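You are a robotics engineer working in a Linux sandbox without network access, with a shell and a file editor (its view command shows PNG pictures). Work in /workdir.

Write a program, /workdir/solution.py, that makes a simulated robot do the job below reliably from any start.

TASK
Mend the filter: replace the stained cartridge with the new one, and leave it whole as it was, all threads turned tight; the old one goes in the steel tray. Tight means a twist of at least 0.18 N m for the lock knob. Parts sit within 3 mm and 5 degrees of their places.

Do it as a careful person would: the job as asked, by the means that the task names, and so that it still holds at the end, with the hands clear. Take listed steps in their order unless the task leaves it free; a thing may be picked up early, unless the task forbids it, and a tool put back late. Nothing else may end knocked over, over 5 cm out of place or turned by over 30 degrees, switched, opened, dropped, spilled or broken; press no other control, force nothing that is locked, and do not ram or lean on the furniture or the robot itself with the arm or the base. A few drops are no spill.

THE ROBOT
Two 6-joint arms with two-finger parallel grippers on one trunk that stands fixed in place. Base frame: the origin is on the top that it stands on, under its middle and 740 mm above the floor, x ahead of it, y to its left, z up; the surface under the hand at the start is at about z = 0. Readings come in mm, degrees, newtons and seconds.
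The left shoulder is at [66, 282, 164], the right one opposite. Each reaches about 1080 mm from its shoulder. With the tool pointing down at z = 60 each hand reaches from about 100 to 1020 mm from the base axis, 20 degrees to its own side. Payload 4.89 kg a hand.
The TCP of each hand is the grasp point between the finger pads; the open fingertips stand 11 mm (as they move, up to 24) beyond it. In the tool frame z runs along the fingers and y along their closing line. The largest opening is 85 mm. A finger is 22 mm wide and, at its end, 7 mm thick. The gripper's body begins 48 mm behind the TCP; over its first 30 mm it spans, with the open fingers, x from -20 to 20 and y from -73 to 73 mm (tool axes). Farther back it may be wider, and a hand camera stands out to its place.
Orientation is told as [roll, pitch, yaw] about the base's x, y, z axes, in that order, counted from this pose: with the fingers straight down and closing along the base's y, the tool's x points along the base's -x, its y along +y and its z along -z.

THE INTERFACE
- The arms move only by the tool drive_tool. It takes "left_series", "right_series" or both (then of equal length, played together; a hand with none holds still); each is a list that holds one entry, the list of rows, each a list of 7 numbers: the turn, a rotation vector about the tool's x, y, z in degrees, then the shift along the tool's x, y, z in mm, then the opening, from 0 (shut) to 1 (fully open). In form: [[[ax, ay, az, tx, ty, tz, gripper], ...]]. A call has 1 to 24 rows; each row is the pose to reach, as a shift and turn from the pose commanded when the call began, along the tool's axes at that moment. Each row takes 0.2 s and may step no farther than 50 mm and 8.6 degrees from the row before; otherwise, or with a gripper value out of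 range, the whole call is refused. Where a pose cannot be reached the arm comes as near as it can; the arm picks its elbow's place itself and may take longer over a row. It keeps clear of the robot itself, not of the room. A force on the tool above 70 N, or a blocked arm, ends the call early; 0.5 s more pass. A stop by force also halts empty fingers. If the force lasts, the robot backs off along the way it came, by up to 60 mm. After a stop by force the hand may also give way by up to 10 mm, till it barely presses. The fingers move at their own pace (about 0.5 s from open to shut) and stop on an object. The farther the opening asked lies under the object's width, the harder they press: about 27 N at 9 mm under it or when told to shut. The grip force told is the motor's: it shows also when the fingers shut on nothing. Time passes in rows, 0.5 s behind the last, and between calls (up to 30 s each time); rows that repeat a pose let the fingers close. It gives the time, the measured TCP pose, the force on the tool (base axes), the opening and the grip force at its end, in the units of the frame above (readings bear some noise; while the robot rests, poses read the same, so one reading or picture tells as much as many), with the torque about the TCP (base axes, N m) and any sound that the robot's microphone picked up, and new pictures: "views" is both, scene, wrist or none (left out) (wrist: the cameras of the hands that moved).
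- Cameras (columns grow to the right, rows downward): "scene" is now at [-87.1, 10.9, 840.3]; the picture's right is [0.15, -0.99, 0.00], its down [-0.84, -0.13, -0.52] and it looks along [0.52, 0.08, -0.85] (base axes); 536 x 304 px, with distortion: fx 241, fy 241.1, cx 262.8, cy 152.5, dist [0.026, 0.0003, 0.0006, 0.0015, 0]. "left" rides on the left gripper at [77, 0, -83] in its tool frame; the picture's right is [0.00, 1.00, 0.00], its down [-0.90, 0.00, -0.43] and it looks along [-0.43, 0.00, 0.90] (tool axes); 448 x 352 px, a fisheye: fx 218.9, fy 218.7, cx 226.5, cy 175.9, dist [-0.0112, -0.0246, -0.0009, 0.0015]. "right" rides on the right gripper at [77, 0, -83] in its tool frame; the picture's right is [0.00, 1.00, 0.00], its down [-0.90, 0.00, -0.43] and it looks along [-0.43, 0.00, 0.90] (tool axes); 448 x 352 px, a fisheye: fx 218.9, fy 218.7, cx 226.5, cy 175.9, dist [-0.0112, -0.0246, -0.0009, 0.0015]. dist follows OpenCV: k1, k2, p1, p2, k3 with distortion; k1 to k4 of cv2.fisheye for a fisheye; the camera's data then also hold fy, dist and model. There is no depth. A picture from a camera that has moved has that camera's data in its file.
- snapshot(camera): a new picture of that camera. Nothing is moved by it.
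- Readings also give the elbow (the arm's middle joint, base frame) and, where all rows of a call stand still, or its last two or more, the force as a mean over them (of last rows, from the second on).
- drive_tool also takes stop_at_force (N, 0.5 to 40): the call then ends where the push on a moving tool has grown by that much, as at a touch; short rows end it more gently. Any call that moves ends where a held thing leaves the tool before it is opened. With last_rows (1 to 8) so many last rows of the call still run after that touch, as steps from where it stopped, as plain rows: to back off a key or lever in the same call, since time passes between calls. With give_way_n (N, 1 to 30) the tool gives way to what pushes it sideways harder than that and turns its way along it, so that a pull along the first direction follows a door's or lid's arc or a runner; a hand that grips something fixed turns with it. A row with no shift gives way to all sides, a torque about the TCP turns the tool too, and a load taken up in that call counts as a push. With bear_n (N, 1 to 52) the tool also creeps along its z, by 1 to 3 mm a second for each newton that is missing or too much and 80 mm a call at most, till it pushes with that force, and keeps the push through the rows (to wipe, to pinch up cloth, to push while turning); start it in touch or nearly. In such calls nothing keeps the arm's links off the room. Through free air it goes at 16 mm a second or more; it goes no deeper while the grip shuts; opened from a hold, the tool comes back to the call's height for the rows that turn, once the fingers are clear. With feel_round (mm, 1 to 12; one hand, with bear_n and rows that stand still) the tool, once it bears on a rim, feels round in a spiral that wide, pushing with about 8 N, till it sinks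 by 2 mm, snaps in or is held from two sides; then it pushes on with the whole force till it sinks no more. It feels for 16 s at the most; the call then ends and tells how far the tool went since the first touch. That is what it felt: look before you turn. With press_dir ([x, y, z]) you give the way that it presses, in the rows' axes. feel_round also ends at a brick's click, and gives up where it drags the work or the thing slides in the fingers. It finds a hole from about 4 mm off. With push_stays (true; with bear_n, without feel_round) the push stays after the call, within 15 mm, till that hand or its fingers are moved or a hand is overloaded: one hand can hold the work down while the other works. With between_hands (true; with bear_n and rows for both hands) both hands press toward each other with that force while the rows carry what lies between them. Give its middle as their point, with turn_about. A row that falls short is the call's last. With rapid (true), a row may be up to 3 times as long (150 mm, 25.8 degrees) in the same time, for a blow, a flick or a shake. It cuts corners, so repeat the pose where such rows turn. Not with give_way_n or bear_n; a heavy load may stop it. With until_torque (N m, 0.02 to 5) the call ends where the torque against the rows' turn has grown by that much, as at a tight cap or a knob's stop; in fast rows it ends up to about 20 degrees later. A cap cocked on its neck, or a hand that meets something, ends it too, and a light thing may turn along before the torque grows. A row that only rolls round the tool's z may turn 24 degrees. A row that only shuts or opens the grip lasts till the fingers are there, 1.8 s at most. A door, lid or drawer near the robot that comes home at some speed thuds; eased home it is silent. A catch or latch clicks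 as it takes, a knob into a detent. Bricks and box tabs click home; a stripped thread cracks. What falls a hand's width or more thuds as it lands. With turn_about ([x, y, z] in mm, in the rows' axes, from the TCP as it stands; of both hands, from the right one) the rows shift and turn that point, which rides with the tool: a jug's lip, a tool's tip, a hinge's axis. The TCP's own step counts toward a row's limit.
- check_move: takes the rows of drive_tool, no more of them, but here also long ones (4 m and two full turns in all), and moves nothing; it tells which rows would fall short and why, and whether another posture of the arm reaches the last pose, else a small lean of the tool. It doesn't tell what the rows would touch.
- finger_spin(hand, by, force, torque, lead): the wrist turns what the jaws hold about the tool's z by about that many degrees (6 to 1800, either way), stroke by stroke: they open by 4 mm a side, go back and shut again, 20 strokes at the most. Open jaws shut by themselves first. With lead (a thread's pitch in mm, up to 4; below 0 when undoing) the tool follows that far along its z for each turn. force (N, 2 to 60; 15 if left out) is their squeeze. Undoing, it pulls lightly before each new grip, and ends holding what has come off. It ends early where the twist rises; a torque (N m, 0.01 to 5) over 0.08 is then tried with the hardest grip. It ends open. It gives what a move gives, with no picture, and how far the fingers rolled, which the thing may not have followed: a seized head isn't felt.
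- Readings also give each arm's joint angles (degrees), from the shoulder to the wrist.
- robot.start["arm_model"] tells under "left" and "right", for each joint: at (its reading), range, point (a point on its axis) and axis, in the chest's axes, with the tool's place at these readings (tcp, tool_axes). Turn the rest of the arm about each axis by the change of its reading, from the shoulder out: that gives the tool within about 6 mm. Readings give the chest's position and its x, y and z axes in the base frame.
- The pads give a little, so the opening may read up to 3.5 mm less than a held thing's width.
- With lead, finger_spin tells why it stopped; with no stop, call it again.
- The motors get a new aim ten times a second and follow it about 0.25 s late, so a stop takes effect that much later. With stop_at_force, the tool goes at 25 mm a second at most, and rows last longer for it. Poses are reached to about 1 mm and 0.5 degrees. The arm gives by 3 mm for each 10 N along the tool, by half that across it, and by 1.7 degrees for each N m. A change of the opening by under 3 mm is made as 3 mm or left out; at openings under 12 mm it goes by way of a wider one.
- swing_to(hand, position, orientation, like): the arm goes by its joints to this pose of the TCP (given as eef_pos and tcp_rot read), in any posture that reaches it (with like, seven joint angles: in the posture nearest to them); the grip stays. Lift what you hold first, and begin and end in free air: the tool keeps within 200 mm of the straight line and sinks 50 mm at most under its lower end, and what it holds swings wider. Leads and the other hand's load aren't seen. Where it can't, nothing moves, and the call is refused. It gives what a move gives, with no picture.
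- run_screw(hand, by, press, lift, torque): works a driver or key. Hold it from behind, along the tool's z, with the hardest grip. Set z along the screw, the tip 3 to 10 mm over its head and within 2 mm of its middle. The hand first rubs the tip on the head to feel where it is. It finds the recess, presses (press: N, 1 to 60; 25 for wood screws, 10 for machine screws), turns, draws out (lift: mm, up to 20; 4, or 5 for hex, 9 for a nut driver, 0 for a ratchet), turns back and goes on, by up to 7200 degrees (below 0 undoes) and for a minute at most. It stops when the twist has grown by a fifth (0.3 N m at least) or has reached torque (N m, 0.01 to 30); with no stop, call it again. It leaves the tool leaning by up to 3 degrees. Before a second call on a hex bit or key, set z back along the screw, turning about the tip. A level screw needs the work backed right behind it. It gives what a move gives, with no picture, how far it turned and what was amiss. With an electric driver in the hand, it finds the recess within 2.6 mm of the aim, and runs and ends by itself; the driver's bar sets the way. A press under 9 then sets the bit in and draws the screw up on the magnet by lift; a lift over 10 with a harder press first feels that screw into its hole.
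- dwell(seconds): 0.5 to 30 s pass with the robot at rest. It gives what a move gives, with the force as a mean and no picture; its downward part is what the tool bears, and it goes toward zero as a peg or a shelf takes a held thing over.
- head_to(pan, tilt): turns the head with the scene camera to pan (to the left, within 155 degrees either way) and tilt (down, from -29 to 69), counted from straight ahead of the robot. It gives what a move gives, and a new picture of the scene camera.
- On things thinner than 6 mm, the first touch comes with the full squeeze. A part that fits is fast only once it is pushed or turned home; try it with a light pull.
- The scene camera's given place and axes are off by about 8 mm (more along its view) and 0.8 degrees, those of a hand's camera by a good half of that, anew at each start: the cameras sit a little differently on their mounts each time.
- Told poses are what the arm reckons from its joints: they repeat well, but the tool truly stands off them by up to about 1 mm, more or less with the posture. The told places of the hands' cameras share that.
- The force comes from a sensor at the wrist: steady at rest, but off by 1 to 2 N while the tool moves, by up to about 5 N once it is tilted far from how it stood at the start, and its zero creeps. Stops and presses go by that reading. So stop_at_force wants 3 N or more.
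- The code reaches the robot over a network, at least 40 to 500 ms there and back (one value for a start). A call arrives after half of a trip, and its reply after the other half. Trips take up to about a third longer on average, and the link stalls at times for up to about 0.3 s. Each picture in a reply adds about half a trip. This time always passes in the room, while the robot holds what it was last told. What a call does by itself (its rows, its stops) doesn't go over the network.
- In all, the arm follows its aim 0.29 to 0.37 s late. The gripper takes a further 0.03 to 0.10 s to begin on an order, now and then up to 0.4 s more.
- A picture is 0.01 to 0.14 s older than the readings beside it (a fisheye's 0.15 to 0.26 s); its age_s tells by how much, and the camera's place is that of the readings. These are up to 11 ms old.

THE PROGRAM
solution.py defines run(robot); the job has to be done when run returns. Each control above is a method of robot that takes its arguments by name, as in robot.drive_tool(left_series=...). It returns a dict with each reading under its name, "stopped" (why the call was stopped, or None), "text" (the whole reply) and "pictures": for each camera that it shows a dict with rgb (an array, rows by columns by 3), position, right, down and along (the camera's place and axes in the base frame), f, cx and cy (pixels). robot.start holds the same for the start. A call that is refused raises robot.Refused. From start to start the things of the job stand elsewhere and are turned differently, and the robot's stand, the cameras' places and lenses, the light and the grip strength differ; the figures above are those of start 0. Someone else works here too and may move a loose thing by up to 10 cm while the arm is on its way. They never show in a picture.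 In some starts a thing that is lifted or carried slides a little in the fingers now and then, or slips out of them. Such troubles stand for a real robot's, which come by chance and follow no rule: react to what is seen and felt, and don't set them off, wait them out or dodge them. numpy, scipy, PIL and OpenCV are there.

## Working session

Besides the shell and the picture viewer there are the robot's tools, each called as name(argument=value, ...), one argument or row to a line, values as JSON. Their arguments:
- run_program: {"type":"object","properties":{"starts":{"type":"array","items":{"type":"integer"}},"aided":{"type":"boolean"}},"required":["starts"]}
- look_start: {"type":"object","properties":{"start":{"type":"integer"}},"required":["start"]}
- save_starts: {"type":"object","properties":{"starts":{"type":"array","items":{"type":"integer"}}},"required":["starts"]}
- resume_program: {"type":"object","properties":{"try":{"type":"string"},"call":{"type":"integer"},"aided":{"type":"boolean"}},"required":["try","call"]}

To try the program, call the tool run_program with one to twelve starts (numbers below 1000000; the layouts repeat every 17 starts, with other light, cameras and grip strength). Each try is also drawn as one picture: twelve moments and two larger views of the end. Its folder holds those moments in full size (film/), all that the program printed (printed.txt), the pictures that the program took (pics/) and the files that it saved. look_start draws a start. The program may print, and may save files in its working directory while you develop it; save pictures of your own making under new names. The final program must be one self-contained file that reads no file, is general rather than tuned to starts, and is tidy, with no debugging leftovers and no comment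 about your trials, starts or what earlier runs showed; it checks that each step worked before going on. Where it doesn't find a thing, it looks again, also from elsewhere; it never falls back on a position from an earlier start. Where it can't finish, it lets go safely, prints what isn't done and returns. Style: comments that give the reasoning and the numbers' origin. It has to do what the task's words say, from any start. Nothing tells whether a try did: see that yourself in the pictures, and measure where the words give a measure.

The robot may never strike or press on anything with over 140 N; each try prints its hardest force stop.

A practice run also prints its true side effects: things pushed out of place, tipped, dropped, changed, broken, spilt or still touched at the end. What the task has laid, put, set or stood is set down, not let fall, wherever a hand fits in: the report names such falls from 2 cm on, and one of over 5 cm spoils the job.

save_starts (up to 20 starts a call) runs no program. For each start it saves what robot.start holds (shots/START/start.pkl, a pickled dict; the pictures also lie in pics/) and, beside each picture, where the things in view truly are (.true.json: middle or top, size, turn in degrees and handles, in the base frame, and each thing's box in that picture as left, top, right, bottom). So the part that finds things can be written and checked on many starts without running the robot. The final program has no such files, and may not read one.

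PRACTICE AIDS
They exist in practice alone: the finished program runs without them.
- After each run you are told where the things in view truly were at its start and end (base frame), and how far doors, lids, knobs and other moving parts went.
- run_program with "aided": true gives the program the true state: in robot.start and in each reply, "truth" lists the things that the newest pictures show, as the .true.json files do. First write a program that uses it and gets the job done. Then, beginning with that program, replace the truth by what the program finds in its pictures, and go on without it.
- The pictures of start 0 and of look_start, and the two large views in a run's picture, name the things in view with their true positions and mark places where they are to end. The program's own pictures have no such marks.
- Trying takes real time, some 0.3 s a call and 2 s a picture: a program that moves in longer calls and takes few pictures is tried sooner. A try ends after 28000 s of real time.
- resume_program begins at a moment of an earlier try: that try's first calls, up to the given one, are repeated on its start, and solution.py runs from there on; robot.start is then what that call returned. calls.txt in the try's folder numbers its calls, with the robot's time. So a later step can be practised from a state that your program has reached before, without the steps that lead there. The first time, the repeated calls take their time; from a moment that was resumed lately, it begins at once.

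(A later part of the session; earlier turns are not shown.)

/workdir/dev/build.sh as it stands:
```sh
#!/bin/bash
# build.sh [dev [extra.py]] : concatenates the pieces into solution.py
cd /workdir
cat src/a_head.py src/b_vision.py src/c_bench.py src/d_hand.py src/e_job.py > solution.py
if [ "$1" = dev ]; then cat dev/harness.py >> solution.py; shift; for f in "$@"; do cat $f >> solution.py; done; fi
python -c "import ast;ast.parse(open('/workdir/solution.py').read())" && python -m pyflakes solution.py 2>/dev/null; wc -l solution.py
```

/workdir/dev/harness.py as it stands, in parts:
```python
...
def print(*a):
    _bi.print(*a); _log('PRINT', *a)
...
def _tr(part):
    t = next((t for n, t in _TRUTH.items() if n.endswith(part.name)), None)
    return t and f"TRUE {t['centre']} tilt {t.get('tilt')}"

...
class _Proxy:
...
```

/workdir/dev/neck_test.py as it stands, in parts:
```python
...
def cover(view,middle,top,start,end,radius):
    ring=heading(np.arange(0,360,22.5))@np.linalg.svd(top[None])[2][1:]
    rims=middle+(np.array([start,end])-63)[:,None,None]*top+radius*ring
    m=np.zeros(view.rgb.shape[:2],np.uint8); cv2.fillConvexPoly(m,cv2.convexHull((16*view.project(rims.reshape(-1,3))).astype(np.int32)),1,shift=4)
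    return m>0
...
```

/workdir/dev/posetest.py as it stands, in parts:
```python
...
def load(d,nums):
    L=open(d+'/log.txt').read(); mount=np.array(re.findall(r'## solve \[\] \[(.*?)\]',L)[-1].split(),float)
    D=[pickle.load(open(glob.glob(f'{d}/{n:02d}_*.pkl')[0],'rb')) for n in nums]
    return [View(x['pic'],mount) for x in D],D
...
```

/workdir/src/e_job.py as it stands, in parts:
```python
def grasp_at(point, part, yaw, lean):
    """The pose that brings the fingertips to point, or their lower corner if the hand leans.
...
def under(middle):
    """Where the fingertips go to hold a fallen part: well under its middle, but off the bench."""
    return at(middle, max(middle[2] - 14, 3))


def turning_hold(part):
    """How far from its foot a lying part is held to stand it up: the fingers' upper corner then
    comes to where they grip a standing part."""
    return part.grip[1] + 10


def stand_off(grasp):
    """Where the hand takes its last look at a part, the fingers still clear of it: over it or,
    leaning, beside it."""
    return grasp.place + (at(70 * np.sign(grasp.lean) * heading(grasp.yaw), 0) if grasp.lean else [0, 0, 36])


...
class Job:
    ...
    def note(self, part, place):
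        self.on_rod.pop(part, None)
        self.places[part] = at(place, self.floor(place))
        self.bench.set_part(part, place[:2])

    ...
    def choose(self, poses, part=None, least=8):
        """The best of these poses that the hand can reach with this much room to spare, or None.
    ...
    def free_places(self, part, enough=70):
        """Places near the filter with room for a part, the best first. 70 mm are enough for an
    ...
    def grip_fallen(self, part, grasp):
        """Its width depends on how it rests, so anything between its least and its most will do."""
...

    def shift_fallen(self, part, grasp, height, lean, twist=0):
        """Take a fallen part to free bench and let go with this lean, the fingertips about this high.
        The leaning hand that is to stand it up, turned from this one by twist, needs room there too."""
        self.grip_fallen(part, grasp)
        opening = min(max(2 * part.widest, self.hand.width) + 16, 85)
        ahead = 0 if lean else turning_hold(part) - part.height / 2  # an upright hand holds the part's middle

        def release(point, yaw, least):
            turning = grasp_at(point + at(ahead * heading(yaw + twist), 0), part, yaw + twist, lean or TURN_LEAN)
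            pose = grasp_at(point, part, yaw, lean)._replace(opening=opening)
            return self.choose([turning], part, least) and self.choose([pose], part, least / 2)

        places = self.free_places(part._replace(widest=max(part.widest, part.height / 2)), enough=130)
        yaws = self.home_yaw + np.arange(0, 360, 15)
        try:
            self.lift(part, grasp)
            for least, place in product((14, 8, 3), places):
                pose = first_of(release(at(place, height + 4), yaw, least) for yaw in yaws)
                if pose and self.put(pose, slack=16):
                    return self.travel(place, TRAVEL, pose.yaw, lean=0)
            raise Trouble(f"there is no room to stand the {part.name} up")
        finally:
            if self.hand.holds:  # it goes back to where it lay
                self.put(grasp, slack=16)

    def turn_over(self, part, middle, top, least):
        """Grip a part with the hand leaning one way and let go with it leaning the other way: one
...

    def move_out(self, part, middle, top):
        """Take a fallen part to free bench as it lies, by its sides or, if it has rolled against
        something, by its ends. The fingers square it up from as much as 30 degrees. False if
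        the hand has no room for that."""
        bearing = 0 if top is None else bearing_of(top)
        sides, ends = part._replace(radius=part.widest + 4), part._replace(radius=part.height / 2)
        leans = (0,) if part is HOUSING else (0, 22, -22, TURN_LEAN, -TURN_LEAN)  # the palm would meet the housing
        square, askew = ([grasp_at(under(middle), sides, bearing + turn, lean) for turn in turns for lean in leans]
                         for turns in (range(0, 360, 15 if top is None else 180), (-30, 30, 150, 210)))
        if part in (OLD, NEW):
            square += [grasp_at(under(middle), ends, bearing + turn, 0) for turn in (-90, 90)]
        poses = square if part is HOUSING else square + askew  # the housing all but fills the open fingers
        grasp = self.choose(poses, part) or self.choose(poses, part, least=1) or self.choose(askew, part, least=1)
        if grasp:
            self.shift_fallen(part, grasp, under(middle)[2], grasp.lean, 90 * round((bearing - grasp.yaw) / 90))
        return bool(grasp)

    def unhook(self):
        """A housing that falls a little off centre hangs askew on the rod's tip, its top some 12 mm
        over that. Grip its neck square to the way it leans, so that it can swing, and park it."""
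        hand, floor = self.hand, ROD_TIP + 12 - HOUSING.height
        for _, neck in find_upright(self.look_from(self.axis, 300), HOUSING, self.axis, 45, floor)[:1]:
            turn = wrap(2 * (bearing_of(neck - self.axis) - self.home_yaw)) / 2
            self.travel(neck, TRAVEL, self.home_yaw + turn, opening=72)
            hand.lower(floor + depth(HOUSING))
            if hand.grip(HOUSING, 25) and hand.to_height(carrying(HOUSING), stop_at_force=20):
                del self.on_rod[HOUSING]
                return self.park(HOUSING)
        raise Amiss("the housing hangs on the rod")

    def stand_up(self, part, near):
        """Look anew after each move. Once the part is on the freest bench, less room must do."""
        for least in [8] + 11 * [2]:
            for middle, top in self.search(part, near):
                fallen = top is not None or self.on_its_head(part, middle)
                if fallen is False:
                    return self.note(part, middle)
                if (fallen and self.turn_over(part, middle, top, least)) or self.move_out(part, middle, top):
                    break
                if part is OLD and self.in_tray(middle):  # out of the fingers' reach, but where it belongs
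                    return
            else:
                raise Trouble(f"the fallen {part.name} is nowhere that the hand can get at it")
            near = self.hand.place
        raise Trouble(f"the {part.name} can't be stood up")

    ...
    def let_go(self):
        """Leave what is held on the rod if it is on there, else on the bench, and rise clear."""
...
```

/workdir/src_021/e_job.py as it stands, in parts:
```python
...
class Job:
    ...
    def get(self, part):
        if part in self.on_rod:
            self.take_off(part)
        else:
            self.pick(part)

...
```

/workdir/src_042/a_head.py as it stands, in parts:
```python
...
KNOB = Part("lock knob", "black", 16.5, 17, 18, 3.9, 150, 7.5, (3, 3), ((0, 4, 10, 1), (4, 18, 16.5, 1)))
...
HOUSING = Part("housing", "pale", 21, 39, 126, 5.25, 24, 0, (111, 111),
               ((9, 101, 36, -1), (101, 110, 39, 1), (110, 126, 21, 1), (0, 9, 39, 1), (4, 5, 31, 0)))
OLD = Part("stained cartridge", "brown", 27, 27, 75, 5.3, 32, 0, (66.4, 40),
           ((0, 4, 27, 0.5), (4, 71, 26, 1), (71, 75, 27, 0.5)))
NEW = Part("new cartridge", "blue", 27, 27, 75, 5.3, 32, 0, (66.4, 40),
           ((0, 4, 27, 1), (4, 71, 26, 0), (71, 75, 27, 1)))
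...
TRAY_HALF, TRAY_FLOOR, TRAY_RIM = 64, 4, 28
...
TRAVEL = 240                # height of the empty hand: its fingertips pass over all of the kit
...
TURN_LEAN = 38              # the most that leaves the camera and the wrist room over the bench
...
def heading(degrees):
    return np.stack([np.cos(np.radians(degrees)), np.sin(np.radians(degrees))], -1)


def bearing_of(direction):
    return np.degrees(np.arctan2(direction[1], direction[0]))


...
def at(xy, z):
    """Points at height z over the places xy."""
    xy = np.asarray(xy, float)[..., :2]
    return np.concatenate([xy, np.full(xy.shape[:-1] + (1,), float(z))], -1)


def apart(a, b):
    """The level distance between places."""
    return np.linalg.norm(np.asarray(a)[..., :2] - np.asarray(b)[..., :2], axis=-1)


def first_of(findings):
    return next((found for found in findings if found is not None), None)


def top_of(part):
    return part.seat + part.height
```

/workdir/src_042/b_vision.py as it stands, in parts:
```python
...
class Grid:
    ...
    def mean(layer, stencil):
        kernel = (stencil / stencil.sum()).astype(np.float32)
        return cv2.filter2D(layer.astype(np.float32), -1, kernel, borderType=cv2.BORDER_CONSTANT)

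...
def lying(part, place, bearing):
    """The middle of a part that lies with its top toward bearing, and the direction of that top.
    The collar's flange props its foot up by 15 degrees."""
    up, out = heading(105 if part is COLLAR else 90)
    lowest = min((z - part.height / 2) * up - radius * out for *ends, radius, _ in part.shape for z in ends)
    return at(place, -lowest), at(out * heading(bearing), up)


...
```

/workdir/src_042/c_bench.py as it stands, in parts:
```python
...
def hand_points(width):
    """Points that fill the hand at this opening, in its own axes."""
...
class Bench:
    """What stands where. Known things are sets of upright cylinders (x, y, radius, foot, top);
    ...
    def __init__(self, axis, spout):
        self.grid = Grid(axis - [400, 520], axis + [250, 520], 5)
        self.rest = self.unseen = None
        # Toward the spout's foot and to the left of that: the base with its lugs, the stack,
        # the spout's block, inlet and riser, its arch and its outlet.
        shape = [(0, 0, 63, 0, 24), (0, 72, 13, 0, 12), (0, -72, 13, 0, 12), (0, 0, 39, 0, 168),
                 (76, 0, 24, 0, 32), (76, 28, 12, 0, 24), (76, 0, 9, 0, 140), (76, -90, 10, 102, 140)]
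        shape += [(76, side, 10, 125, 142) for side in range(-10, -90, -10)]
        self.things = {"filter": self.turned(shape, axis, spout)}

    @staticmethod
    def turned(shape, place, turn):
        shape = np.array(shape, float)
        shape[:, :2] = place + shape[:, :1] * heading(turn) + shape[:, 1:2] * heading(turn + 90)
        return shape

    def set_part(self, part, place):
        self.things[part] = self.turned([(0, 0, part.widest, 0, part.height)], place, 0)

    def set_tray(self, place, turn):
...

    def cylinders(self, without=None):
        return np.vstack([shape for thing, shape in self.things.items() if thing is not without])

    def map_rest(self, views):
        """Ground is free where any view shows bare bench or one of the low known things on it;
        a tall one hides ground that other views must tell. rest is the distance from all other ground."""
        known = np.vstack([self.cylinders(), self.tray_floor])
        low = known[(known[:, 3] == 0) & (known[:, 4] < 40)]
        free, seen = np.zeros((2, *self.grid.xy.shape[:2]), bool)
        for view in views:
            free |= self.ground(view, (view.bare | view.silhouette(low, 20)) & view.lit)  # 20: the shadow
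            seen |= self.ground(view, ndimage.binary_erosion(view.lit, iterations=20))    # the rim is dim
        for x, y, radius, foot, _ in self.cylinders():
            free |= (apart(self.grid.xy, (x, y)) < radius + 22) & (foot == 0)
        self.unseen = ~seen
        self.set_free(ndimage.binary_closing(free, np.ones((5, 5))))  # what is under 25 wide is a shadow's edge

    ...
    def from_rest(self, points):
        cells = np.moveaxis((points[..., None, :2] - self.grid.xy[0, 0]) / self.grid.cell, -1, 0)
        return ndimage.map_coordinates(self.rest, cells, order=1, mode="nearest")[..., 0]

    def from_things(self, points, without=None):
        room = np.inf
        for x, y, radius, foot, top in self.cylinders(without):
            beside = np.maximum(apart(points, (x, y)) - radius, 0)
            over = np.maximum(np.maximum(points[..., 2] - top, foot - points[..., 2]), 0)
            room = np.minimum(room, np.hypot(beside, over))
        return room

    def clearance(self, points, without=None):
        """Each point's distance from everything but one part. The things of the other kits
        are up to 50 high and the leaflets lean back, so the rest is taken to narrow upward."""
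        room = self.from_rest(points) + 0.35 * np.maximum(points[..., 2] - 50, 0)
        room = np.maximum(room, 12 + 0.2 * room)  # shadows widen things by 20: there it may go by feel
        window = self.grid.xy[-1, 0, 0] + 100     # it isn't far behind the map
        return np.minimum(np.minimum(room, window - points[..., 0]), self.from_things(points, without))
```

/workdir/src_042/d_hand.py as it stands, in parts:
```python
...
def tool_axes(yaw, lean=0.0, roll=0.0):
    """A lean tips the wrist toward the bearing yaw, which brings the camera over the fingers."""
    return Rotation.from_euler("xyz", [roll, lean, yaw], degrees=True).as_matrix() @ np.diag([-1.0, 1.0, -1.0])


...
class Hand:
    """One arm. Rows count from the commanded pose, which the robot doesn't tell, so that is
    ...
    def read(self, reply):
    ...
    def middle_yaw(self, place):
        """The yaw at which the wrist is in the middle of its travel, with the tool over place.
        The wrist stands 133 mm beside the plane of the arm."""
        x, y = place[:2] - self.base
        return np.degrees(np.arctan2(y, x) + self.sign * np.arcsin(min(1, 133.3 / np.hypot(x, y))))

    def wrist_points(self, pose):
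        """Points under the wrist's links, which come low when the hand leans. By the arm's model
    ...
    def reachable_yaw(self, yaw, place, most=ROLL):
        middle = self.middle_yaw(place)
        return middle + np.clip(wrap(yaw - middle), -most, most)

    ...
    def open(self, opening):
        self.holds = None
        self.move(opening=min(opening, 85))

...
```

```bash
cd /workdir && cat dev/loop_test.py | head -70; grep -n "## survey\|spout_bearing\|# note" runs/043_start120/log.txt | cut -c1-200 | head
```

```text
# offline: lay a fallen housing down with move_out, then see whether turn_over has room there
import pickle,glob,numpy as np,sys,re,os
from multiprocessing import Pool
SRC=sys.argv[1]
exec(''.join(open(f'/workdir/{SRC}/{n}.py').read() for n in ['a_head','b_vision','c_bench','d_hand','e_job']))
np.set_printoptions(precision=0,suppress=True)
class R: start=pickle.load(open('shots/2/start.pkl','rb'))
Hand.can_reach=lambda s,*a: all(apart(p.place,s.base)>255 for p in a)
def job_of(d):
    j=Job(R); rest,xy,things=pickle.load(open(d+'/bench.pk','rb'))
    L=open(d+'/log.txt').read()
    j.axis=xy[0,0]+[330,520]; j.home_yaw=float(re.findall(r'# spout_bearing .*-> (\S+)',L)[-1])
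    j.bench=b=Bench(j.axis,j.home_yaw); b.rest=rest; b.things={'filter':things[0],'tray':things[1]}
    j.tray=things[1][:,:2].mean(0); j.new=things[2][0,:2]
    return j
def sim(j,part,middle,bearing):
    out=[]; st={}
    j.grip_fallen=lambda part,g: (st.update(g=g),setattr(j.hand,'width',2*part.widest))
    j.put=lambda pose,slack: (st.update(p=pose),True)[1]
    j.travel=lambda place,*a,**k: st.update(place=place)
    for least in [8,2,2,2]:
        middle,top=lying(part,middle,bearing)
        try:
            if j.turn_over(part,middle,top,least): return out+['turned']
            if not j.move_out(part,middle,top): return out+['no grip']
        except Trouble as e: return out+[str(e)]
        twist=90*round((bearing-st['g'].yaw)/90)
        middle,bearing=st['place'][:2],wrap(st['p'].yaw+twist); out.append(f'{middle}@{bearing:.0f}')
    return out+['LOOP']
def one(d):
    res=[]
    for stage in ('off','on'):
        j=job_of(d); b=j.bench; b.set_part(NEW,j.new)
        b.set_part(KNOB,j.free_places(KNOB)[0][:2])
        if stage=='on': b.set_part(OLD,j.tray); del b.things[NEW]
        place=j.free_places(HOUSING)[0][:2]
        for bearing in (-30,60,150,-120):
            res.append((d[5:],stage,place,bearing,sim(j,HOUSING,place,bearing)))
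    return res
if __name__=='__main__':
    if sys.argv[2]=='120':
        j=job_of('runs/039_start120'); j.bench.set_part(KNOB,np.array([279.,-75])); j.bench.set_part(OLD,np.array([335.,292]))
        print(sim(j,HOUSING,np.array([430.,-110]),-30)); print(sim(j,HOUSING,np.array([202.,144]),27))
    else:
        D={}
        for d in sorted(glob.glob('runs/03[2-9]_start*/bench.pk')): d=os.path.dirname(d); D[int(d.split('start')[1])%17]=d
        Rr=sum(Pool(8).map(one,[D[k] for k in sorted(D)]),[])
        from collections import Counter
        print(len(D),Counter((r[-1][-1],len(r[-1])-1) for r in Rr))
        for r in Rr:
            if r[-1][-1]!='turned': print(*r)
50:   # spout_bearing [[] [354.27  69.35]] -> 3.00
58:   # note [new cartridge [209.64  17.23]] -> None
59:   ## survey [] None None
131:   # note [lock knob [283.13 -70.62]] -> None
```

```bash
cd /workdir && ls runs/*/bench.pk | sed 's/.*runs.//;s/.bench.pk//' | tr '\n' ' '; grep -n "def lying" -A14 src/b_vision.py; nproc
```

```text
016_start0 017_start0 017_start5 017_start6 018_start0 018_start6 020_start1 020_start13 020_start14 020_start2 020_start3 020_start4 020_start7 020_start9 021_start1 021_start10 021_start11 021_start12 021_start13 021_start14 021_start16 021_start4 021_start5 021_start7 021_start8 022_start15 022_start7 023_start16 023_start3 024_start0 024_start1 024_start11 024_start12 024_start2 024_start4 024_start5 024_start8 025_start0 025_start1 025_start11 025_start12 025_start2 025_start4 025_start5 025_start8 026_start1 026_start11 026_start12 026_start13 026_start2 026_start3 026_start5 026_start6 026_start7 026_start8 027_start0 027_start10 027_start11 027_start12 027_start14 027_start15 027_start16 027_start2 027_start4 027_start9 028_start1 028_start12 028_start13 028_start15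 028_start2 028_start3 028_start5 028_start9 029_start0 029_start10 029_start14 029_start15 029_start16 029_start4 029_start6 029_start7 029_start8 029_start9 030_start34 030_start35 030_start36 030_start37 030_start38 030_start39 030_start40 030_start41 030_start42 031_start41 031_start43 031_start44 031_start45 031_start46 031_start47 031_start48 031_start49 031_start50 032_start51 032_start52 032_start53 032_start54 032_start55 032_start56 032_start57 032_start58 032_start59 032_start60 032_start61 032_start62 033_start63 033_start64 033_start65 033_start66 033_start67 033_start68 033_start69 033_start70 033_start71 033_start72 033_start73 033_start74 034_start68 034_start75 034_start76 034_start77 034_start78 034_start79 034_start80 034_start81 034_start82 034_start83 034_start84 034_start85 036_start75 036_start86 036_start87 036_start88 036_start89 036_start90 036_start91 036_start92 036_start93 036_start94 036_start95 036_start96 039_start120 040_start120 040_start82 040_start83 040_start84 040_start91 040_start94 040_start96 041_start120 041_start88 041_start90 041_start91 041_start92 041_start94 042_start120 042_start87 042_start90 042_start92 042_start96 043_start120 043_start87 043_start90 043_start92 266:def lying(part, place, bearing):
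267-    """The middle of a part that lies with its top toward bearing, and the direction of that top.
268-    The collar's flange props its foot up by 15 degrees."""
269-    up, out = heading(105 if part is COLLAR else 90)
270-    lowest = min((z - part.height / 2) * up - radius * out for *ends, radius, _ in part.shape for z in ends)
271-    return at(place, -lowest), at(out * heading(bearing), up)
272-
273-
274-def draw(view, part, stretches, middle, top):
275-    """These stretches of the part in this pose, each painted over the ones before it."""
276-    ring = heading(np.arange(0, 360, 22.5)) @ np.linalg.svd(top[None])[2][1:]
277-    drawing = np.zeros(view.lit.shape, np.float32)
278-    for *ends, radius, share in stretches:
279-        rims = middle + (np.array(ends) - part.height / 2)[:, None, None] * top + radius * ring
280-        outline = cv2.convexHull((16 * view.project(rims.reshape(-1, 3))).astype(np.int32))
2
```

```bash
cd /workdir && cat > dev/cover.py <<'E'
# offline: which rolled housings / cartridges can be gripped
import pickle,glob,numpy as np,sys,re,os
from multiprocessing import Pool
from collections import Counter
exec(''.join(open(f'/workdir/src/{n}.py').read() for n in ['a_head','b_vision','c_bench','d_hand','e_job']))
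np.set_printoptions(precision=0,suppress=True)
class R: start=pickle.load(open('shots/2/start.pkl','rb'))
Hand.can_reach=lambda s,*a: all(apart(p.place,s.base)>255 and apart(p.place,(0,0))>220 for p in a)
def job_of(d):
    j=Job(R); rest,xy,things=pickle.load(open(d+'/bench.pk','rb'))
    L=open(d+'/log.txt').read()
    j.axis=xy[-1,-1]-[250,520]+5*(abs(xy[-1,-1,1]-xy[0,0,1]-1040)>1); j.home_yaw=float(re.findall(r'# spout_bearing .*-> (\S+)',L)[-1])
    j.axis=things[0][0,:2]
    j.bench=b=Bench(j.axis,j.home_yaw); b.grid.xy=xy; b.rest=rest; b.things={'filter':things[0],'tray':things[1]}
    j.tray=things[1][:,:2].mean(0); j.new=things[2][0,:2]
    return j
def gap(j,part,m,b):
    mid,top=lying(part,m,b)
    pts=mid+np.linspace(-part.height/2,part.height/2-(16 if part is HOUSING else 0),7)[:,None]*top
    side=at(heading(b+90),0)
    ring=[pts+part.widest*(np.cos(a)*side+[0,0,np.sin(a)]) for a in np.radians(np.arange(0,360,30))]
    ring=np.vstack(ring)
    sav=j.bench.things['filter']; f=sav.copy(); f[3,2]=27; j.bench.things['filter']=f
    g=min(j.bench.from_things(ring).min(), j.bench.from_rest(ring).min()+12)
    j.bench.things['filter']=sav
    return g
def one(d):
    rng=np.random.default_rng(int(d.split('start')[1])); res=[]
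    j=job_of(d); b=j.bench; b.set_part(NEW,j.new); b.set_part(KNOB,j.free_places(KNOB)[0][:2])
    j.shift_fallen=lambda *a,**k: None
    park=j.free_places(HOUSING)[0][:2]; part=HOUSING
    while len(res)<14:
        m=j.axis+(park-j.axis)*rng.uniform(.4,1)+rng.normal(0,45,2); bb=rng.uniform(0,360)
        if gap(j,part,m,bb)<1: continue
        dirn=heading(bb+90*rng.choice([-1,1])); hit=False
        for _ in range(int(rng.uniform(0,160)/3)):
            if gap(j,part,m+3*dirn,bb)<1: hit=True; break
            m=m+3*dirn
        mid,top=lying(part,m,bb)
        old=j.turn_over(part,mid,top,2) or j.move_out(part,mid,top)
        sides=part._replace(radius=43)
        tube=neck=None
        if not old:
            tube=bool(j.choose([grasp_at(under(mid+o*top),sides,bb+t,0) for o in (-50,-25,25,40) for t in (0,180)],part,1))
            neck=bool(j.choose([grasp_at(under(mid+63*top),part,bb+t,0) for t in (0,180)],part,1))
        res.append((d[5:],m,round(bb),hit,old,tube,neck,round(float(apart(m,j.axis))),round(float(apart(m,j.hand.base)))))
    return res
if __name__=='__main__':
    D={}
    for d in sorted(glob.glob('runs/03[2-9]_start*/bench.pk')): d=os.path.dirname(d); D[int(d.split('start')[1])%17]=d
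    Rr=sum(Pool(2).map(one,[D[k] for k in sorted(D)]),[])
    print(len(Rr),Counter(r[3:7] for r in Rr))
    for r in Rr:
        if not r[4] and not r[5] and not r[6]: print(*r)
E
time python dev/cover.py
```

```text
238 Counter({(True, True, None, None): 107, (False, True, None, None): 89, (False, False, False, False): 14, (True, False, False, False): 8, (False, False, True, True): 6, (False, False, True, False): 5, (True, False, False, True): 3, (True, False, True, False): 3, (False, False, False, True): 2, (True, False, True, True): 1})
034_start85 [128. -23.] 327 True False False False 245 449
034_start85 [137. 209.] 231 False False False False 259 224
034_start85 [112.  18.] 282 False False False False 248 405
034_start85 [182. 245.] 46 False False False False 246 213
036_start87 [ 98. 211.] 74 False False False False 293 212
036_start92 [142. 678.] 265 True False False False 263 271
036_start93 [129. 134.] 103 False False False False 234 294
036_start93 [190. 292.] 23 False False False False 277 183
036_start93 [84. 79.] 298 True False False False 270 342
036_start94 [275. 343.] 75 False False False False 285 229
036_start95 [175. -63.] 180 True False False False 224 496
036_start95 [ 144. -109.] 244 False False False False 277 536
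036_start96 [143. 199.] 14 False False False False 248 236
036_start96 [ 88. 110.] 94 False False False False 269 311
036_start96 [ 89. 224.] 60 False False False False 307 198
036_start96 [160. 286.] 356 True False False False 291 167
036_start96 [127.  95.] 296 False False False False 228 332
034_start81 [ 87. 588.] 322 False False False False 247 170
034_start83 [87. 92.] 240 True False False False 268 329
034_start83 [102. -40.] 238 True False False False 275 462
034_start83 [102. -84.] 120 True False False False 295 506
034_start83 [  99. -118.] 269 False False False False 317 540
real	0m54.661s
user	1m41.840s
sys	0m0.865s
```

```bash
cd /workdir && cat dev/x_topple.py; cat dev/x_drop.py; ls dev; sed -n 155,165p runs/043_start120/calls.txt | cut -c1-200
```

```text
# test only: topples the housing once on its way off and once on its way back on
def _toppling(name, yaws):
    fn, left = getattr(Job, name), [1]
    def _w(self, part, *a):
        if part is HOUSING and left and not self.hand.aim.lean:
            left.pop(); hand = self.hand
            for place in self.free_places(HOUSING):
                for yaw in yaws:
                    pose = self.choose([Pose(at(place, 123), yaw, 45, 70)], part, least=10)
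                    if pose:
                        self.travel(pose.place, CARRY + depth(part), pose.yaw)
                        hand.move(lean=45); hand.lower(110); hand.open(80)
                        hand.move(stand_off(pose) + [0, 0, 60]); hand.to_height(TRAVEL + 30); hand.move(lean=0)
                        hand.move(at(place, TRAVEL + 30))
                        raise Amiss(f'TEST toppled at {np.round(place)} toward {yaw}')
        return fn(self, part, *a)
    setattr(Job, name, _w)
_toppling('set_down', (-30, 60, 0, 30, -60, 90, 150))
_toppling('hold_over_rod', (60, -30, 30, 0, 90, -60, 150))

# opens the fingers in mid-carry, once for each of some parts
_DROPS = {}
def HOOK(s, name, k, where):
    if not _DROPS:
        rng = np.random.default_rng(int(abs(s.start['left_eef_pos'][0] * 1000 + s.start['right_eef_pos'][1] * 77)) + _SEED)
        _DROPS['rng'] = rng
        off, on = ['take_off', 'set_down/put/travel', 'set_down/put/lower', 'set_down/put/lower'], ['install/pick/lift', 'install/pick/lift', 'hold_over_rod/travel', 'slide_down/lower']
        for p in (KNOB, HOUSING, COLLAR, OLD, NEW):
            _DROPS[p] = rng.choice(off if p is OLD else on if p is NEW else off + on)
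        for p in rng.choice(5, 5 - _COUNT, replace=False): _DROPS[(KNOB, HOUSING, COLLAR, OLD, NEW)[p]] = None
    part = _JOB and _JOB[0].hand.holds
    if name != 'drive_tool' or not part or not _DROPS.get(part) or not where.endswith(_DROPS[part]): return
    key = next(x for x in k if x.endswith('series')); rows = k[key][0]
    if len(rows) < 2 or np.linalg.norm(rows[-1][3:6]) < 20: return
    rng = _DROPS['rng']; _DROPS[part] = None
    n = int(rng.integers(0, max(1, len(rows) - 2) if 'travel' in where else len(rows) if 'lower' not in where else max(1, len(rows) // 2)))
    rows = rows[:n + 3] if 'travel' in where else rows[:n + 1] + [list(rows[n])]
    kick = np.zeros(2) if 'travel' in where or 'take_off' in where or 'slide' in where else rng.normal(0, 8, 2)
    for row in rows[n if 'travel' in where else n + 1:]: row[6] = min(1, (2 * part.radius + 16) / 85); row[3] += kick[0]; row[4] += kick[1]
    s._r.drive_tool(**{key: [rows + [rows[-1]]]})
    for x in list(k): del k[x]
    k[key] = [[[0, 0, 0, 0, 0, 0, 0]] * 4]
    s.fake = 'dropped'
    _log('DROP', part.name, where, n, len(rows)); _bi.print('  DROP', part.name[:9], where[-22:], n)
_SEED, _COUNT = 4, 3
aided1.py
aided2.py
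bm.py
build.sh
cam.py
cover.py
data.py
flip.py
flip_collect.py
flip_test.py
gfam.py
hang.py
harness.py
leadtest.py
lib0.py
lib1.py
lietest.py
loop_test.py
maps.py
mont.py
neck_test.py
neck_test2.py
pm.py
posetest.py
remap.py
room.py
slides.py
slips.py
solution_037_clean.py
tight.py
x_awk.py
x_drop.py
x_fell.py
x_topple.py
zoom.py
155 277.1 s drive_tool
156 280.0 s drive_tool
157 287.4 s drive_tool
158 289.7 s drive_tool
159 291.6 s drive_tool
160 294.6 s drive_tool
161 295.5 s drive_tool
162 296.4 s drive_tool
163 298.0 s drive_tool
164 301.2 s drive_tool
165 303.7 s drive_tool
```

```bash
cd /workdir && python - <<'E'
p='src/e_job.py'; s=open(p).read()
a=s.index('    def shift_fallen('); b=s.index('        places = self.free_places(part._replace')
s=s[:a]+'''    def shift_fallen(self, part, grasp, height, lean, twist=0, off=0):
        """Take a fallen part to free bench and let go with this lean, the fingertips about this high.
        The leaning hand that is to stand it up, turned from this one by twist, needs room there too.
        An upright hand holds the part off its middle by off, toward its top."""
        self.grip_fallen(part, grasp)
        opening = min(max(2 * part.widest, self.hand.width) + 16, 85)
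        ahead = 0 if lean else turning_hold(part) - part.height / 2

        def release(point, yaw, least):
            top = at(heading(yaw + twist), 0)
            turning = grasp_at(point + ahead * top, part, yaw + twist, lean or TURN_LEAN)
            pose = grasp_at(point + off * top, part, yaw, lean)._replace(opening=opening)
            return self.choose([turning], part, least) and self.choose([pose], part, least / 2)

'''+s[b:]
a=s.index('    def move_out('); b=s.index('    def unhook(')
s=s[:a]+'''    def move_out(self, part, middle, top):
        """Take a fallen part to free bench as it lies, by its sides or, if it has rolled against
        something, by its ends or off its middle. The fingers square it up from as much as
        30 degrees. False if the hand has no room for that."""
        bearing = 0 if top is None else bearing_of(top)
        along = at(heading(bearing), 0)

        def grasps(radius, turns, leans=(0,), offs=(0,)):
            return [grasp_at(under(middle + off * along), part._replace(radius=radius), bearing + turn, lean)
                    for turn, lean, off in product(turns, leans, offs)]

        radius, askew = part.widest + 4, (-30, 30, 150, 210)
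        if part is HOUSING:  # it all but fills the open fingers, and a leaning palm would meet it
            choices = [grasps(radius, (0, 180)), grasps(radius, (0, 180), offs=(-45, -25, 25, 40)),
                       grasps(radius, askew)]
        else:
            turns = range(0, 360, 15) if top is None else (0, 180, *askew)
            choices = [grasps(radius, turns, (0, 22, -22, TURN_LEAN, -TURN_LEAN))
                       + grasps(part.height / 2, (-90, 90) if part in (OLD, NEW) else ())]
        grasp = first_of(self.choose(poses, part, least) for poses in choices for least in (8, 1))
        if grasp:
            twist, off = 90 * round((bearing - grasp.yaw) / 90), 0 if grasp.lean else (grasp.place - middle) @ along
            self.shift_fallen(part, grasp, under(middle)[2], grasp.lean, twist, off)
        return bool(grasp)

'''+s[b:]
open(p,'w').write(s)
E
cat > dev/x_resume.py <<'E'

# test only: goes on from a fallen housing in 043_start120
def run(robot):
    st = _pk.load(open('/workdir/shots/2/start.pkl', 'rb'))
    px = _Proxy(robot); px.start = {**st, **robot.start}
    j = Job(px); j.hand = j.hands[0]
    rest, xy, things = _pk.load(open('/workdir/runs/043_start120/bench.pk', 'rb'))
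    j.axis = np.array([355.0, 70.0]); j.home_yaw = 3.0
    j.bench = b = Bench(things[0][0, :2], 3.0); b.rest = rest; b.unseen = np.zeros(rest.shape, bool); b.things = {'filter': things[0], 'tray': things[1]}
    j.tray = things[1][:, :2].mean(0); b.tray_floor = b.turned([(0, 0, TRAY_HALF, 0, TRAY_FLOOR)], j.tray, 0)
    j.calibration.mount = np.array(_MOUNT)
    j.note(NEW, np.array([207., 19])); j.note(KNOB, np.array([284., -70])); del j.on_rod[HOUSING]
    for i in range(4):
        try: j.stand_up(HOUSING, np.array([305., -122])); break
        except Amiss as e: print('again', e); j.let_go()
    print('stood', j.places.get(HOUSING), _tr(HOUSING))
E
grep -n "## solve" runs/043_start120/log.txt | cut -c1-200; grep -n "mount" src/b_vision.py | head
```

```text
30:   ## solve [] [ 6.56 -1.    0.   -0.05 -0.16 -0.03] ['[354.27  69.35 168.  ]'] n=4 None
6:    """A picture and its camera. mount is the camera's error on its mount: a shift (mm) and
9:    def __init__(self, picture, mount=np.zeros(6)):
13:        self.set_mount(mount)
15:    def set_mount(self, mount):
18:        self.eye = np.array(self.picture["position"], float) + mount[:3] @ told
19:        self.axes = Rotation.from_rotvec(mount[3:], degrees=True).as_matrix() @ told
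331:        self.mount, self.marks, self.sightings = np.zeros(6), {}, []
342:            self.mount = state[:6].copy()
345:            errors = [self.mount / [3, 3, 3, 0.3, 0.3, 0.3]]  # the spread the camera's data allow
347:                view.set_mount(self.mount)
```

```bash
cd /workdir && echo '_MOUNT = [6.56, -1., 0., -0.05, -0.16, -0.03]' >> dev/x_resume.py && dev/build.sh dev dev/x_resume.py && sed -i 's/old=j.turn_over(part,mid,top,2) or j.move_out(part,mid,top)/old=j.turn_over(part,mid,top,2) or j.move_out(part,mid,top)/' dev/cover.py && python dev/cover.py | head -1
```

```text
1604 solution.py
238 Counter({(True, True, None, None): 111, (False, True, None, None): 99, (False, False, False, False): 14, (True, False, False, False): 8, (True, False, False, True): 3, (False, False, False, True): 2, (False, False, True, False): 1})
```

resume_program(
  try="043_start120",
  call=162,
  aided=true,
)

```text
start 120: the program crashed; ended at 932 s after 245 calls; force stops 0; side effects: none; picture: runs/044_start120/film.png
truly, at the start (base frame, mm): new cartridge middle [207.0, 19.0, 38.0], turned 9.0 degrees; filter housing middle [355.0, 70.0, 87.0], turned -90.0 degrees; lock knob middle [355.0, 70.0, 159.0], turned -90.0 degrees; stained cartridge middle [355.0, 70.0, 70.0], turned -90.0 degrees; filter scrap top [339.0, 294.0, 4.0], turned -83.0 degrees; leaflet middle [569.0, 208.0, 133.0], turned -93.0 degrees; cup peg middle [385.0, 600.0, 48.0], turned 90.0 degrees; cup peg middle [385.0, 675.0, 48.0], turned 90.0 degrees; cup peg middle [320.0, 600.0, 48.0], turned 90.0 degrees
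truly, at the end (base frame, mm): new cartridge middle [207.0, 19.0, 38.0], turned 9.0 degrees; filter housing middle [401.0, -17.0, 39.0], turned 115.0 degrees; sealing collar middle [355.0, 70.0, 118.0], turned -89.0 degrees; lock knob middle [284.0, -70.0, 9.0], turned -105.0 degrees; stained cartridge middle [355.0, 71.0, 70.0], turned -89.0 degrees; filter scrap top [339.0, 294.0, 4.0], turned -83.0 degrees; leaflet middle [569.0, 208.0, 133.0], turned -93.0 degrees; enamel dish middle [415.0, -305.0, 25.0], turned -90.0 degrees; cucumber piece middle [306.0, -305.0, 21.0], turned -90.0 degrees; steel tray middle [339.0, 294.0, 14.0], turned -83.0 degrees; bamboo board middle [275.0, -305.0, 5.0], turned -90.0 degrees; cucumber piece middle [244.0, -305.0, 21.0], turned -90.0 degrees; leaflet middle [614.0, -520.0, 133.0], turned -90.0 degrees
  found housing [403. -20.  39.] [-0.9 -0.4  0. ] TRUE [401.0, -17.0, 39.0] tilt 90
  found housing [402. -20.  39.] [-0.9 -0.4  0. ] TRUE [401.0, -17.0, 39.0] tilt 90
  found housing [403. -20.  39.] [-0.9 -0.5  0. ] TRUE [401.0, -17.0, 39.0] tilt 90
  found housing [402. -19.  39.] [-0.9 -0.4  0. ] TRUE [401.0, -17.0, 39.0] tilt 90
  found housing [402. -19.  39.] [-0.9 -0.4  0. ] TRUE [401.0, -17.0, 39.0] tilt 90
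  found housing [402. -20.  39.] [-0.9 -0.4  0. ] TRUE [401.0, -17.0, 39.0] tilt 90
  found housing [403. -20.  39.] [-0.9 -0.5  0. ] TRUE [401.0, -17.0, 39.0] tilt 90
  found housing [402. -20.  39.] [-0.9 -0.4  0. ] TRUE [401.0, -17.0, 39.0] tilt 90
Traceback (most recent call last):
  File "solution.py", line 1601, in run
    try: j.stand_up(HOUSING, np.array([305., -122])); break
         ~~~~~~~~~~^^^^^^^^^^^^^^^^^^^^^^^^^^^^^^^^^
  File "solution.py", line 1255, in stand_up
    raise Trouble(f"the fallen {part.name} is nowhere that the hand can get at it")
<run_path>.Trouble: the fallen housing is nowhere that the hand can get at it
```

```bash
cd /workdir && cat > /tmp/c.py <<'E'
import sys; sys.argv=['x']
src=open('/workdir/dev/cover.py').read().split("def one(d)")[0]; exec(src)
np.set_printoptions(precision=1)
j=job_of('runs/043_start120'); b=j.bench; b.set_part(NEW,np.array([207.,19])); b.set_part(KNOB,np.array([284.,-70]))
mid,top=lying(HOUSING,np.array([402.,-19]),-155)
def show(n,pose):
    hand=j.hand; pose=pose._replace(yaw=hand.reachable_yaw(pose.yaw,pose.place,180))
    body=hand_points(pose.opening)@tool_axes(pose.yaw,pose.lean).T
    if pose.lean: body=np.vstack([body,hand.wrist_points(pose)-pose.place])
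    way=[at(stand_off(pose),TRAVEL),stand_off(pose),pose.place]
    sw=(np.vstack([np.linspace(*way[:2],7),np.linspace(*way[1:],3)[1:]])[:,None]+body).reshape(-1,3)
    c=b.clearance(sw); i=c.argmin()
    print(n,'yaw',round(pose.yaw),'off mid',round(pose.yaw-hand.middle_yaw(pose.place)),'room',c.min().round(1),sw[i],'things',b.from_things(sw).min().round(1), 'n0',(c<=1).sum(), sw[c<=1].min(0) if (c<=1).any() else '', sw[c<=1].max(0) if (c<=1).any() else '')
for o in (-55,-45,-25,0,25,40,48):
    for t in (0,180): show(f'tube {o}',grasp_at(under(mid+o*top),HOUSING._replace(radius=43),-155+t,0))
for t in (0,180): show('neck',grasp_at(under(mid+63*top),HOUSING,-155+t,0))
for f,l in ((0,38),(180,-38)): show('turn',grasp_at(under(mid+58*top),HOUSING,-155+f,l))
print(b.things['filter'])
E
python /tmp/c.py
```

```text
tube -55 yaw -155 off mid -122 room 0.0 [423.9  38.1 132. ] things 0.0 n0 131 [421.3 -17.3  25. ] [442.1  76.2 143. ]
tube -55 yaw 25 off mid 58 room 0.0 [433.9  42.8 132. ] things 0.0 n0 131 [421.3 -17.3  25. ] [442.1  76.2 143. ]
tube -45 yaw -155 off mid -121 room 0.0 [424.8  38.5 132. ] things 0.0 n0 117 [421.4 -21.6  25. ] [442.9  74.2 143. ]
tube -45 yaw 25 off mid 59 room 0.0 [434.8  43.2 132. ] things 0.0 n0 117 [421.4 -21.6  25. ] [442.9  74.2 143. ]
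tube -25 yaw -155 off mid -119 room 0.0 [377.6  47.4 162. ] things 0.0 n0 95 [375.9 -18.8  70. ] [442.8  54.5 169. ]
tube -25 yaw 25 off mid 61 room 0.0 [386.3  51.4 162. ] things 0.0 n0 95 [375.9 -18.8  70. ] [442.8  54.5 169. ]
tube 0 yaw -155 off mid -117 room 0.0 [355.   36.9 162. ] things 0.0 n0 175 [353.2  -8.1  70. ] [443.7  55.2 169. ]
tube 0 yaw 25 off mid 63 room 0.0 [389.4  52.9 162. ] things 0.0 n0 160 [353.2   0.4  70. ] [443.7  55.2 169. ]
tube 25 yaw -155 off mid -114 room 0.0 [349.5  34.3 162. ] things 0.0 n0 124 [342.7 -24.8  70. ] [444.2  44.6 169. ]
tube 25 yaw 25 off mid 66 room 0.0 [366.8  42.4 162. ] things 0.0 n0 100 [342.7  33.3  70. ] [370.7  44.6 169. ]
tube 40 yaw -155 off mid -113 room 0.0 [344.6  32.  162. ] things 0.0 n0 82 [341.1 -25.1  70. ] [443.6  38.3 169. ]
tube 40 yaw 25 off mid 67 room 0.0 [353.2  36.  162. ] things 0.0 n0 58 [341.1  32.   70. ] [353.2  38.3 169. ]
tube 48 yaw -155 off mid -112 room 0.0 [345.9  32.6 162. ] things 0.0 n0 53 [345.9 -22.4  70. ] [443.6  34.9 169. ]
tube 48 yaw 25 off mid 68 room 0.0 [345.9  32.6 162. ] things 0.0 n0 29 [345.9  32.6  70. ] [346.   34.9 169. ]
neck yaw -155 off mid -111 room 0.0 [424.4  13.5 133. ] things 0.0 n0 13 [424.4 -22.8 115. ] [441.3  13.5 143. ]
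neck yaw 25 off mid 69 room 13.7 [338.   -4.7  28.6] things 13.7 n0 0  
turn yaw -155 off mid -111 room 0.1 [320.4  57.9 168.1] things 0.1 n0 1 [320.4  57.9 168.1] [320.4  57.9 168.1]
turn yaw 25 off mid 69 room 0.1 [320.4  57.9 168.1] things 0.1 n0 1 [320.4  57.9 168.1] [320.4  57.9 168.1]
[[354.3  69.4  63.    0.   24. ]
 [350.5 141.3  13.    0.   12. ]
 [358.   -2.5  13.    0.   12. ]
 [354.3  69.4  39.    0.  168. ]
 [430.2  73.3  24.    0.   32. ]
 [428.7 101.3  12.    0.   24. ]
 [430.2  73.3   9.    0.  140. ]
 [434.9 -16.5  10.  102.  140. ]
 [430.7  63.3  10.  125.  142. ]
 [431.2  53.4  10.  125.  142. ]
 [431.7  43.4  10.  125.  142. ]
 [432.3  33.4  10.  125.  142. ]
 [432.8  23.4  10.  125.  142. ]
 [433.3  13.4  10.  125.  142. ]
 [433.8   3.4  10.  125.  142. ]
 [434.4  -6.6  10.  125.  142. ]]
```

```bash
cd /workdir && python - <<'E'
p='src/c_bench.py'; s=open(p).read()
old=s[s.index("        # Toward the spout's foot"):s.index("    @staticmethod\n    def turned")]
new='''        # Toward the spout's foot and to the left of that: the base with its lugs, the cartridge with
        # the collar, the rod, the spout's block, inlet and riser, its outlet and its arch.
        shape = [(0, 0, 63, 0, 24), (0, 72, 13, 0, 12), (0, -72, 13, 0, 12), (0, 0, 28, 0, 127), (0, 0, 8, 0, 168),
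                 (76, 0, 24, 0, 32), (76, 28, 12, 0, 24), (76, 0, 9, 0, 140), (76, -90, 10, 102, 140)]
        shape += [(76, side, 10, 125, 142) for side in range(-10, -90, -10)]
        self.things = {"filter": self.turned(shape, axis, spout)}
        self.housed = self.turned([(0, 0, HOUSING.widest, 0, top_of(KNOB))], axis, 0)

'''
s=s.replace(old,new)
old=s[s.index("    def cylinders("):s.index("    def map_rest(")]
new='''    def cylinders(self, without=None):
        """The room that the housing takes on the rod is kept free too, unless it is what is left out."""
        shapes = [shape for thing, shape in self.things.items() if thing is not without]
        return np.vstack(shapes if without is HOUSING else shapes + [self.housed])

'''
s=s.replace(old,new); open(p,'w').write(s)
p='src/e_job.py'; s=open(p).read()
old='''                if (fallen and self.turn_over(part, middle, top, least)) or self.move_out(part, middle, top):
                    break
'''
new='''                if ((fallen and self.turn_over(part, middle, top, least)) or self.move_out(part, middle, top)
                        or (fallen and self.turn_over(part, middle, top, least=1))):
                    break
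'''
assert old in s
s=s.replace(old,new); open(p,'w').write(s)
E
sed -i "s/j.bench=b=Bench(j.axis,j.home_yaw); b.grid.xy=xy; b.rest=rest; b.things={'filter':things\[0\],'tray':things\[1\]}/j.bench=b=Bench(j.axis,j.home_yaw); b.grid.xy=xy; b.rest=rest; b.things['tray']=things[1]/; s/    sav=j.bench.things\['filter'\].*//; s/    j.bench.things\['filter'\]=sav//; s/j.bench.from_things(ring)/j.bench.from_things(ring,HOUSING)/" dev/cover.py
sed -i "s/b.things = {'filter': things\[0\], 'tray': things\[1\]}/b.things['tray'] = things[1]/; s/except Amiss as e/except Trouble as e/; s/range(4)/range(2)/" dev/x_resume.py
python /tmp/c.py | head -18 | cut -c1-90; dev/build.sh dev dev/x_resume.py
```

```text
tube -55 yaw -155 off mid -122 room 0.0 [423.9  38.1 132. ] things 0.0 n0 131 [421.3 -17.3
tube -55 yaw 25 off mid 58 room 0.0 [433.9  42.8 132. ] things 0.0 n0 131 [421.3 -17.3  25
tube -45 yaw -155 off mid -121 room 0.0 [424.8  38.5 132. ] things 0.0 n0 117 [421.4 -21.6
tube -45 yaw 25 off mid 59 room 0.0 [434.8  43.2 132. ] things 0.0 n0 117 [421.4 -21.6  25
tube -25 yaw -155 off mid -119 room 0.0 [377.6  47.4 162. ] things 0.0 n0 95 [375.9 -18.8 
tube -25 yaw 25 off mid 61 room 0.0 [386.3  51.4 162. ] things 0.0 n0 95 [375.9 -18.8  70.
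tube 0 yaw -155 off mid -117 room 0.0 [355.   36.9 162. ] things 0.0 n0 175 [353.2  -8.1  
tube 0 yaw 25 off mid 63 room 0.0 [389.4  52.9 162. ] things 0.0 n0 160 [353.2   0.4  70. 
tube 25 yaw -155 off mid -114 room 0.0 [349.5  34.3 162. ] things 0.0 n0 124 [342.7 -24.8 
tube 25 yaw 25 off mid 66 room 0.0 [366.8  42.4 162. ] things 0.0 n0 100 [342.7  33.3  70.
tube 40 yaw -155 off mid -113 room 0.0 [344.6  32.  162. ] things 0.0 n0 82 [341.1 -25.1  
tube 40 yaw 25 off mid 67 room 0.0 [353.2  36.  162. ] things 0.0 n0 58 [341.1  32.   70. 
tube 48 yaw -155 off mid -112 room 0.0 [345.9  32.6 162. ] things 0.0 n0 53 [345.9 -22.4  
tube 48 yaw 25 off mid 68 room 0.0 [345.9  32.6 162. ] things 0.0 n0 29 [345.9  32.6  70. 
neck yaw -155 off mid -111 room 0.0 [424.4  13.5 133. ] things 0.0 n0 13 [424.4 -22.8 115.
neck yaw 25 off mid 69 room 13.7 [338.   -4.7  28.6] things 13.7 n0 0  
turn yaw -155 off mid -111 room 0.1 [320.4  57.9 168.1] things 0.1 n0 1 [320.4  57.9 168.1
turn yaw 25 off mid 69 room 0.1 [320.4  57.9 168.1] things 0.1 n0 1 [320.4  57.9 168.1] [3
1608 solution.py
```

```bash
cd /workdir && sed -i 's/b.clearance(sw)/b.clearance(sw,HOUSING)/' /tmp/c.py && python /tmp/c.py | head -18 | cut -c1-70 | tail -8
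```

```text
tube 40 yaw -155 off mid -113 room 0.0 [432.3  17.2 140. ] things 0.0 
tube 40 yaw 25 off mid 67 room 1.0 [357.8   7.3  25. ] things 0.0 n0 0
tube 48 yaw -155 off mid -112 room 0.0 [425.   13.8 140. ] things 0.0 
tube 48 yaw 25 off mid 68 room 1.0 [347.1  11.1  25. ] things 0.0 n0 0
neck yaw -155 off mid -111 room 0.0 [424.4  13.5 133. ] things 0.0 n0 
neck yaw 25 off mid 69 room 13.7 [338.   -4.7  28.6] things 13.7 n0 0 
turn yaw -155 off mid -111 room 15.1 [270.4 -45.   27.9] things 0.1 n0
turn yaw 25 off mid 69 room 15.1 [270.4 -45.   27.9] things 0.1 n0 0  
```

resume_program(
  try="043_start120",
  call=162,
  aided=true,
)

```text
start 120: the program ran to its end; ended at 478 s after 84 calls; force stops 0; side effects: none; picture: runs/045_start120/film.png
truly, at the start (base frame, mm): new cartridge middle [207.0, 19.0, 38.0], turned 9.0 degrees; filter housing middle [355.0, 70.0, 87.0], turned -90.0 degrees; lock knob middle [355.0, 70.0, 159.0], turned -90.0 degrees; stained cartridge middle [355.0, 70.0, 70.0], turned -90.0 degrees; filter scrap top [339.0, 294.0, 4.0], turned -83.0 degrees; leaflet middle [569.0, 208.0, 133.0], turned -93.0 degrees; cup peg middle [385.0, 600.0, 48.0], turned 90.0 degrees; cup peg middle [385.0, 675.0, 48.0], turned 90.0 degrees; cup peg middle [320.0, 600.0, 48.0], turned 90.0 degrees
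truly, at the end (base frame, mm): new cartridge middle [207.0, 19.0, 38.0], turned 9.0 degrees; filter housing middle [335.0, -180.0, 63.0], turned -108.0 degrees; sealing collar middle [355.0, 70.0, 118.0], turned -89.0 degrees; lock knob middle [284.0, -70.0, 9.0], turned -105.0 degrees; stained cartridge middle [355.0, 71.0, 70.0], turned -89.0 degrees; filter scrap top [339.0, 294.0, 4.0], turned -83.0 degrees; enamel dish middle [415.0, -305.0, 25.0], turned -90.0 degrees; leaflet middle [617.0, -524.0, 133.0], turned -91.0 degrees; cucumber piece middle [306.0, -305.0, 21.0], turned -90.0 degrees; press frame middle [395.0, -520.0, 62.0], turned -90.0 degrees; bamboo board middle [275.0, -305.0, 5.0], turned -90.0 degrees; cucumber piece middle [244.0, -305.0, 21.0], turned -90.0 degrees
  found housing [403. -19.  39.] [-0.9 -0.4  0. ] TRUE [401.0, -17.0, 39.0] tilt 90
again the left arm fell short of its aim
again the left arm fell short of its aim
stood None TRUE [335.0, -180.0, 63.0] tilt 0
```

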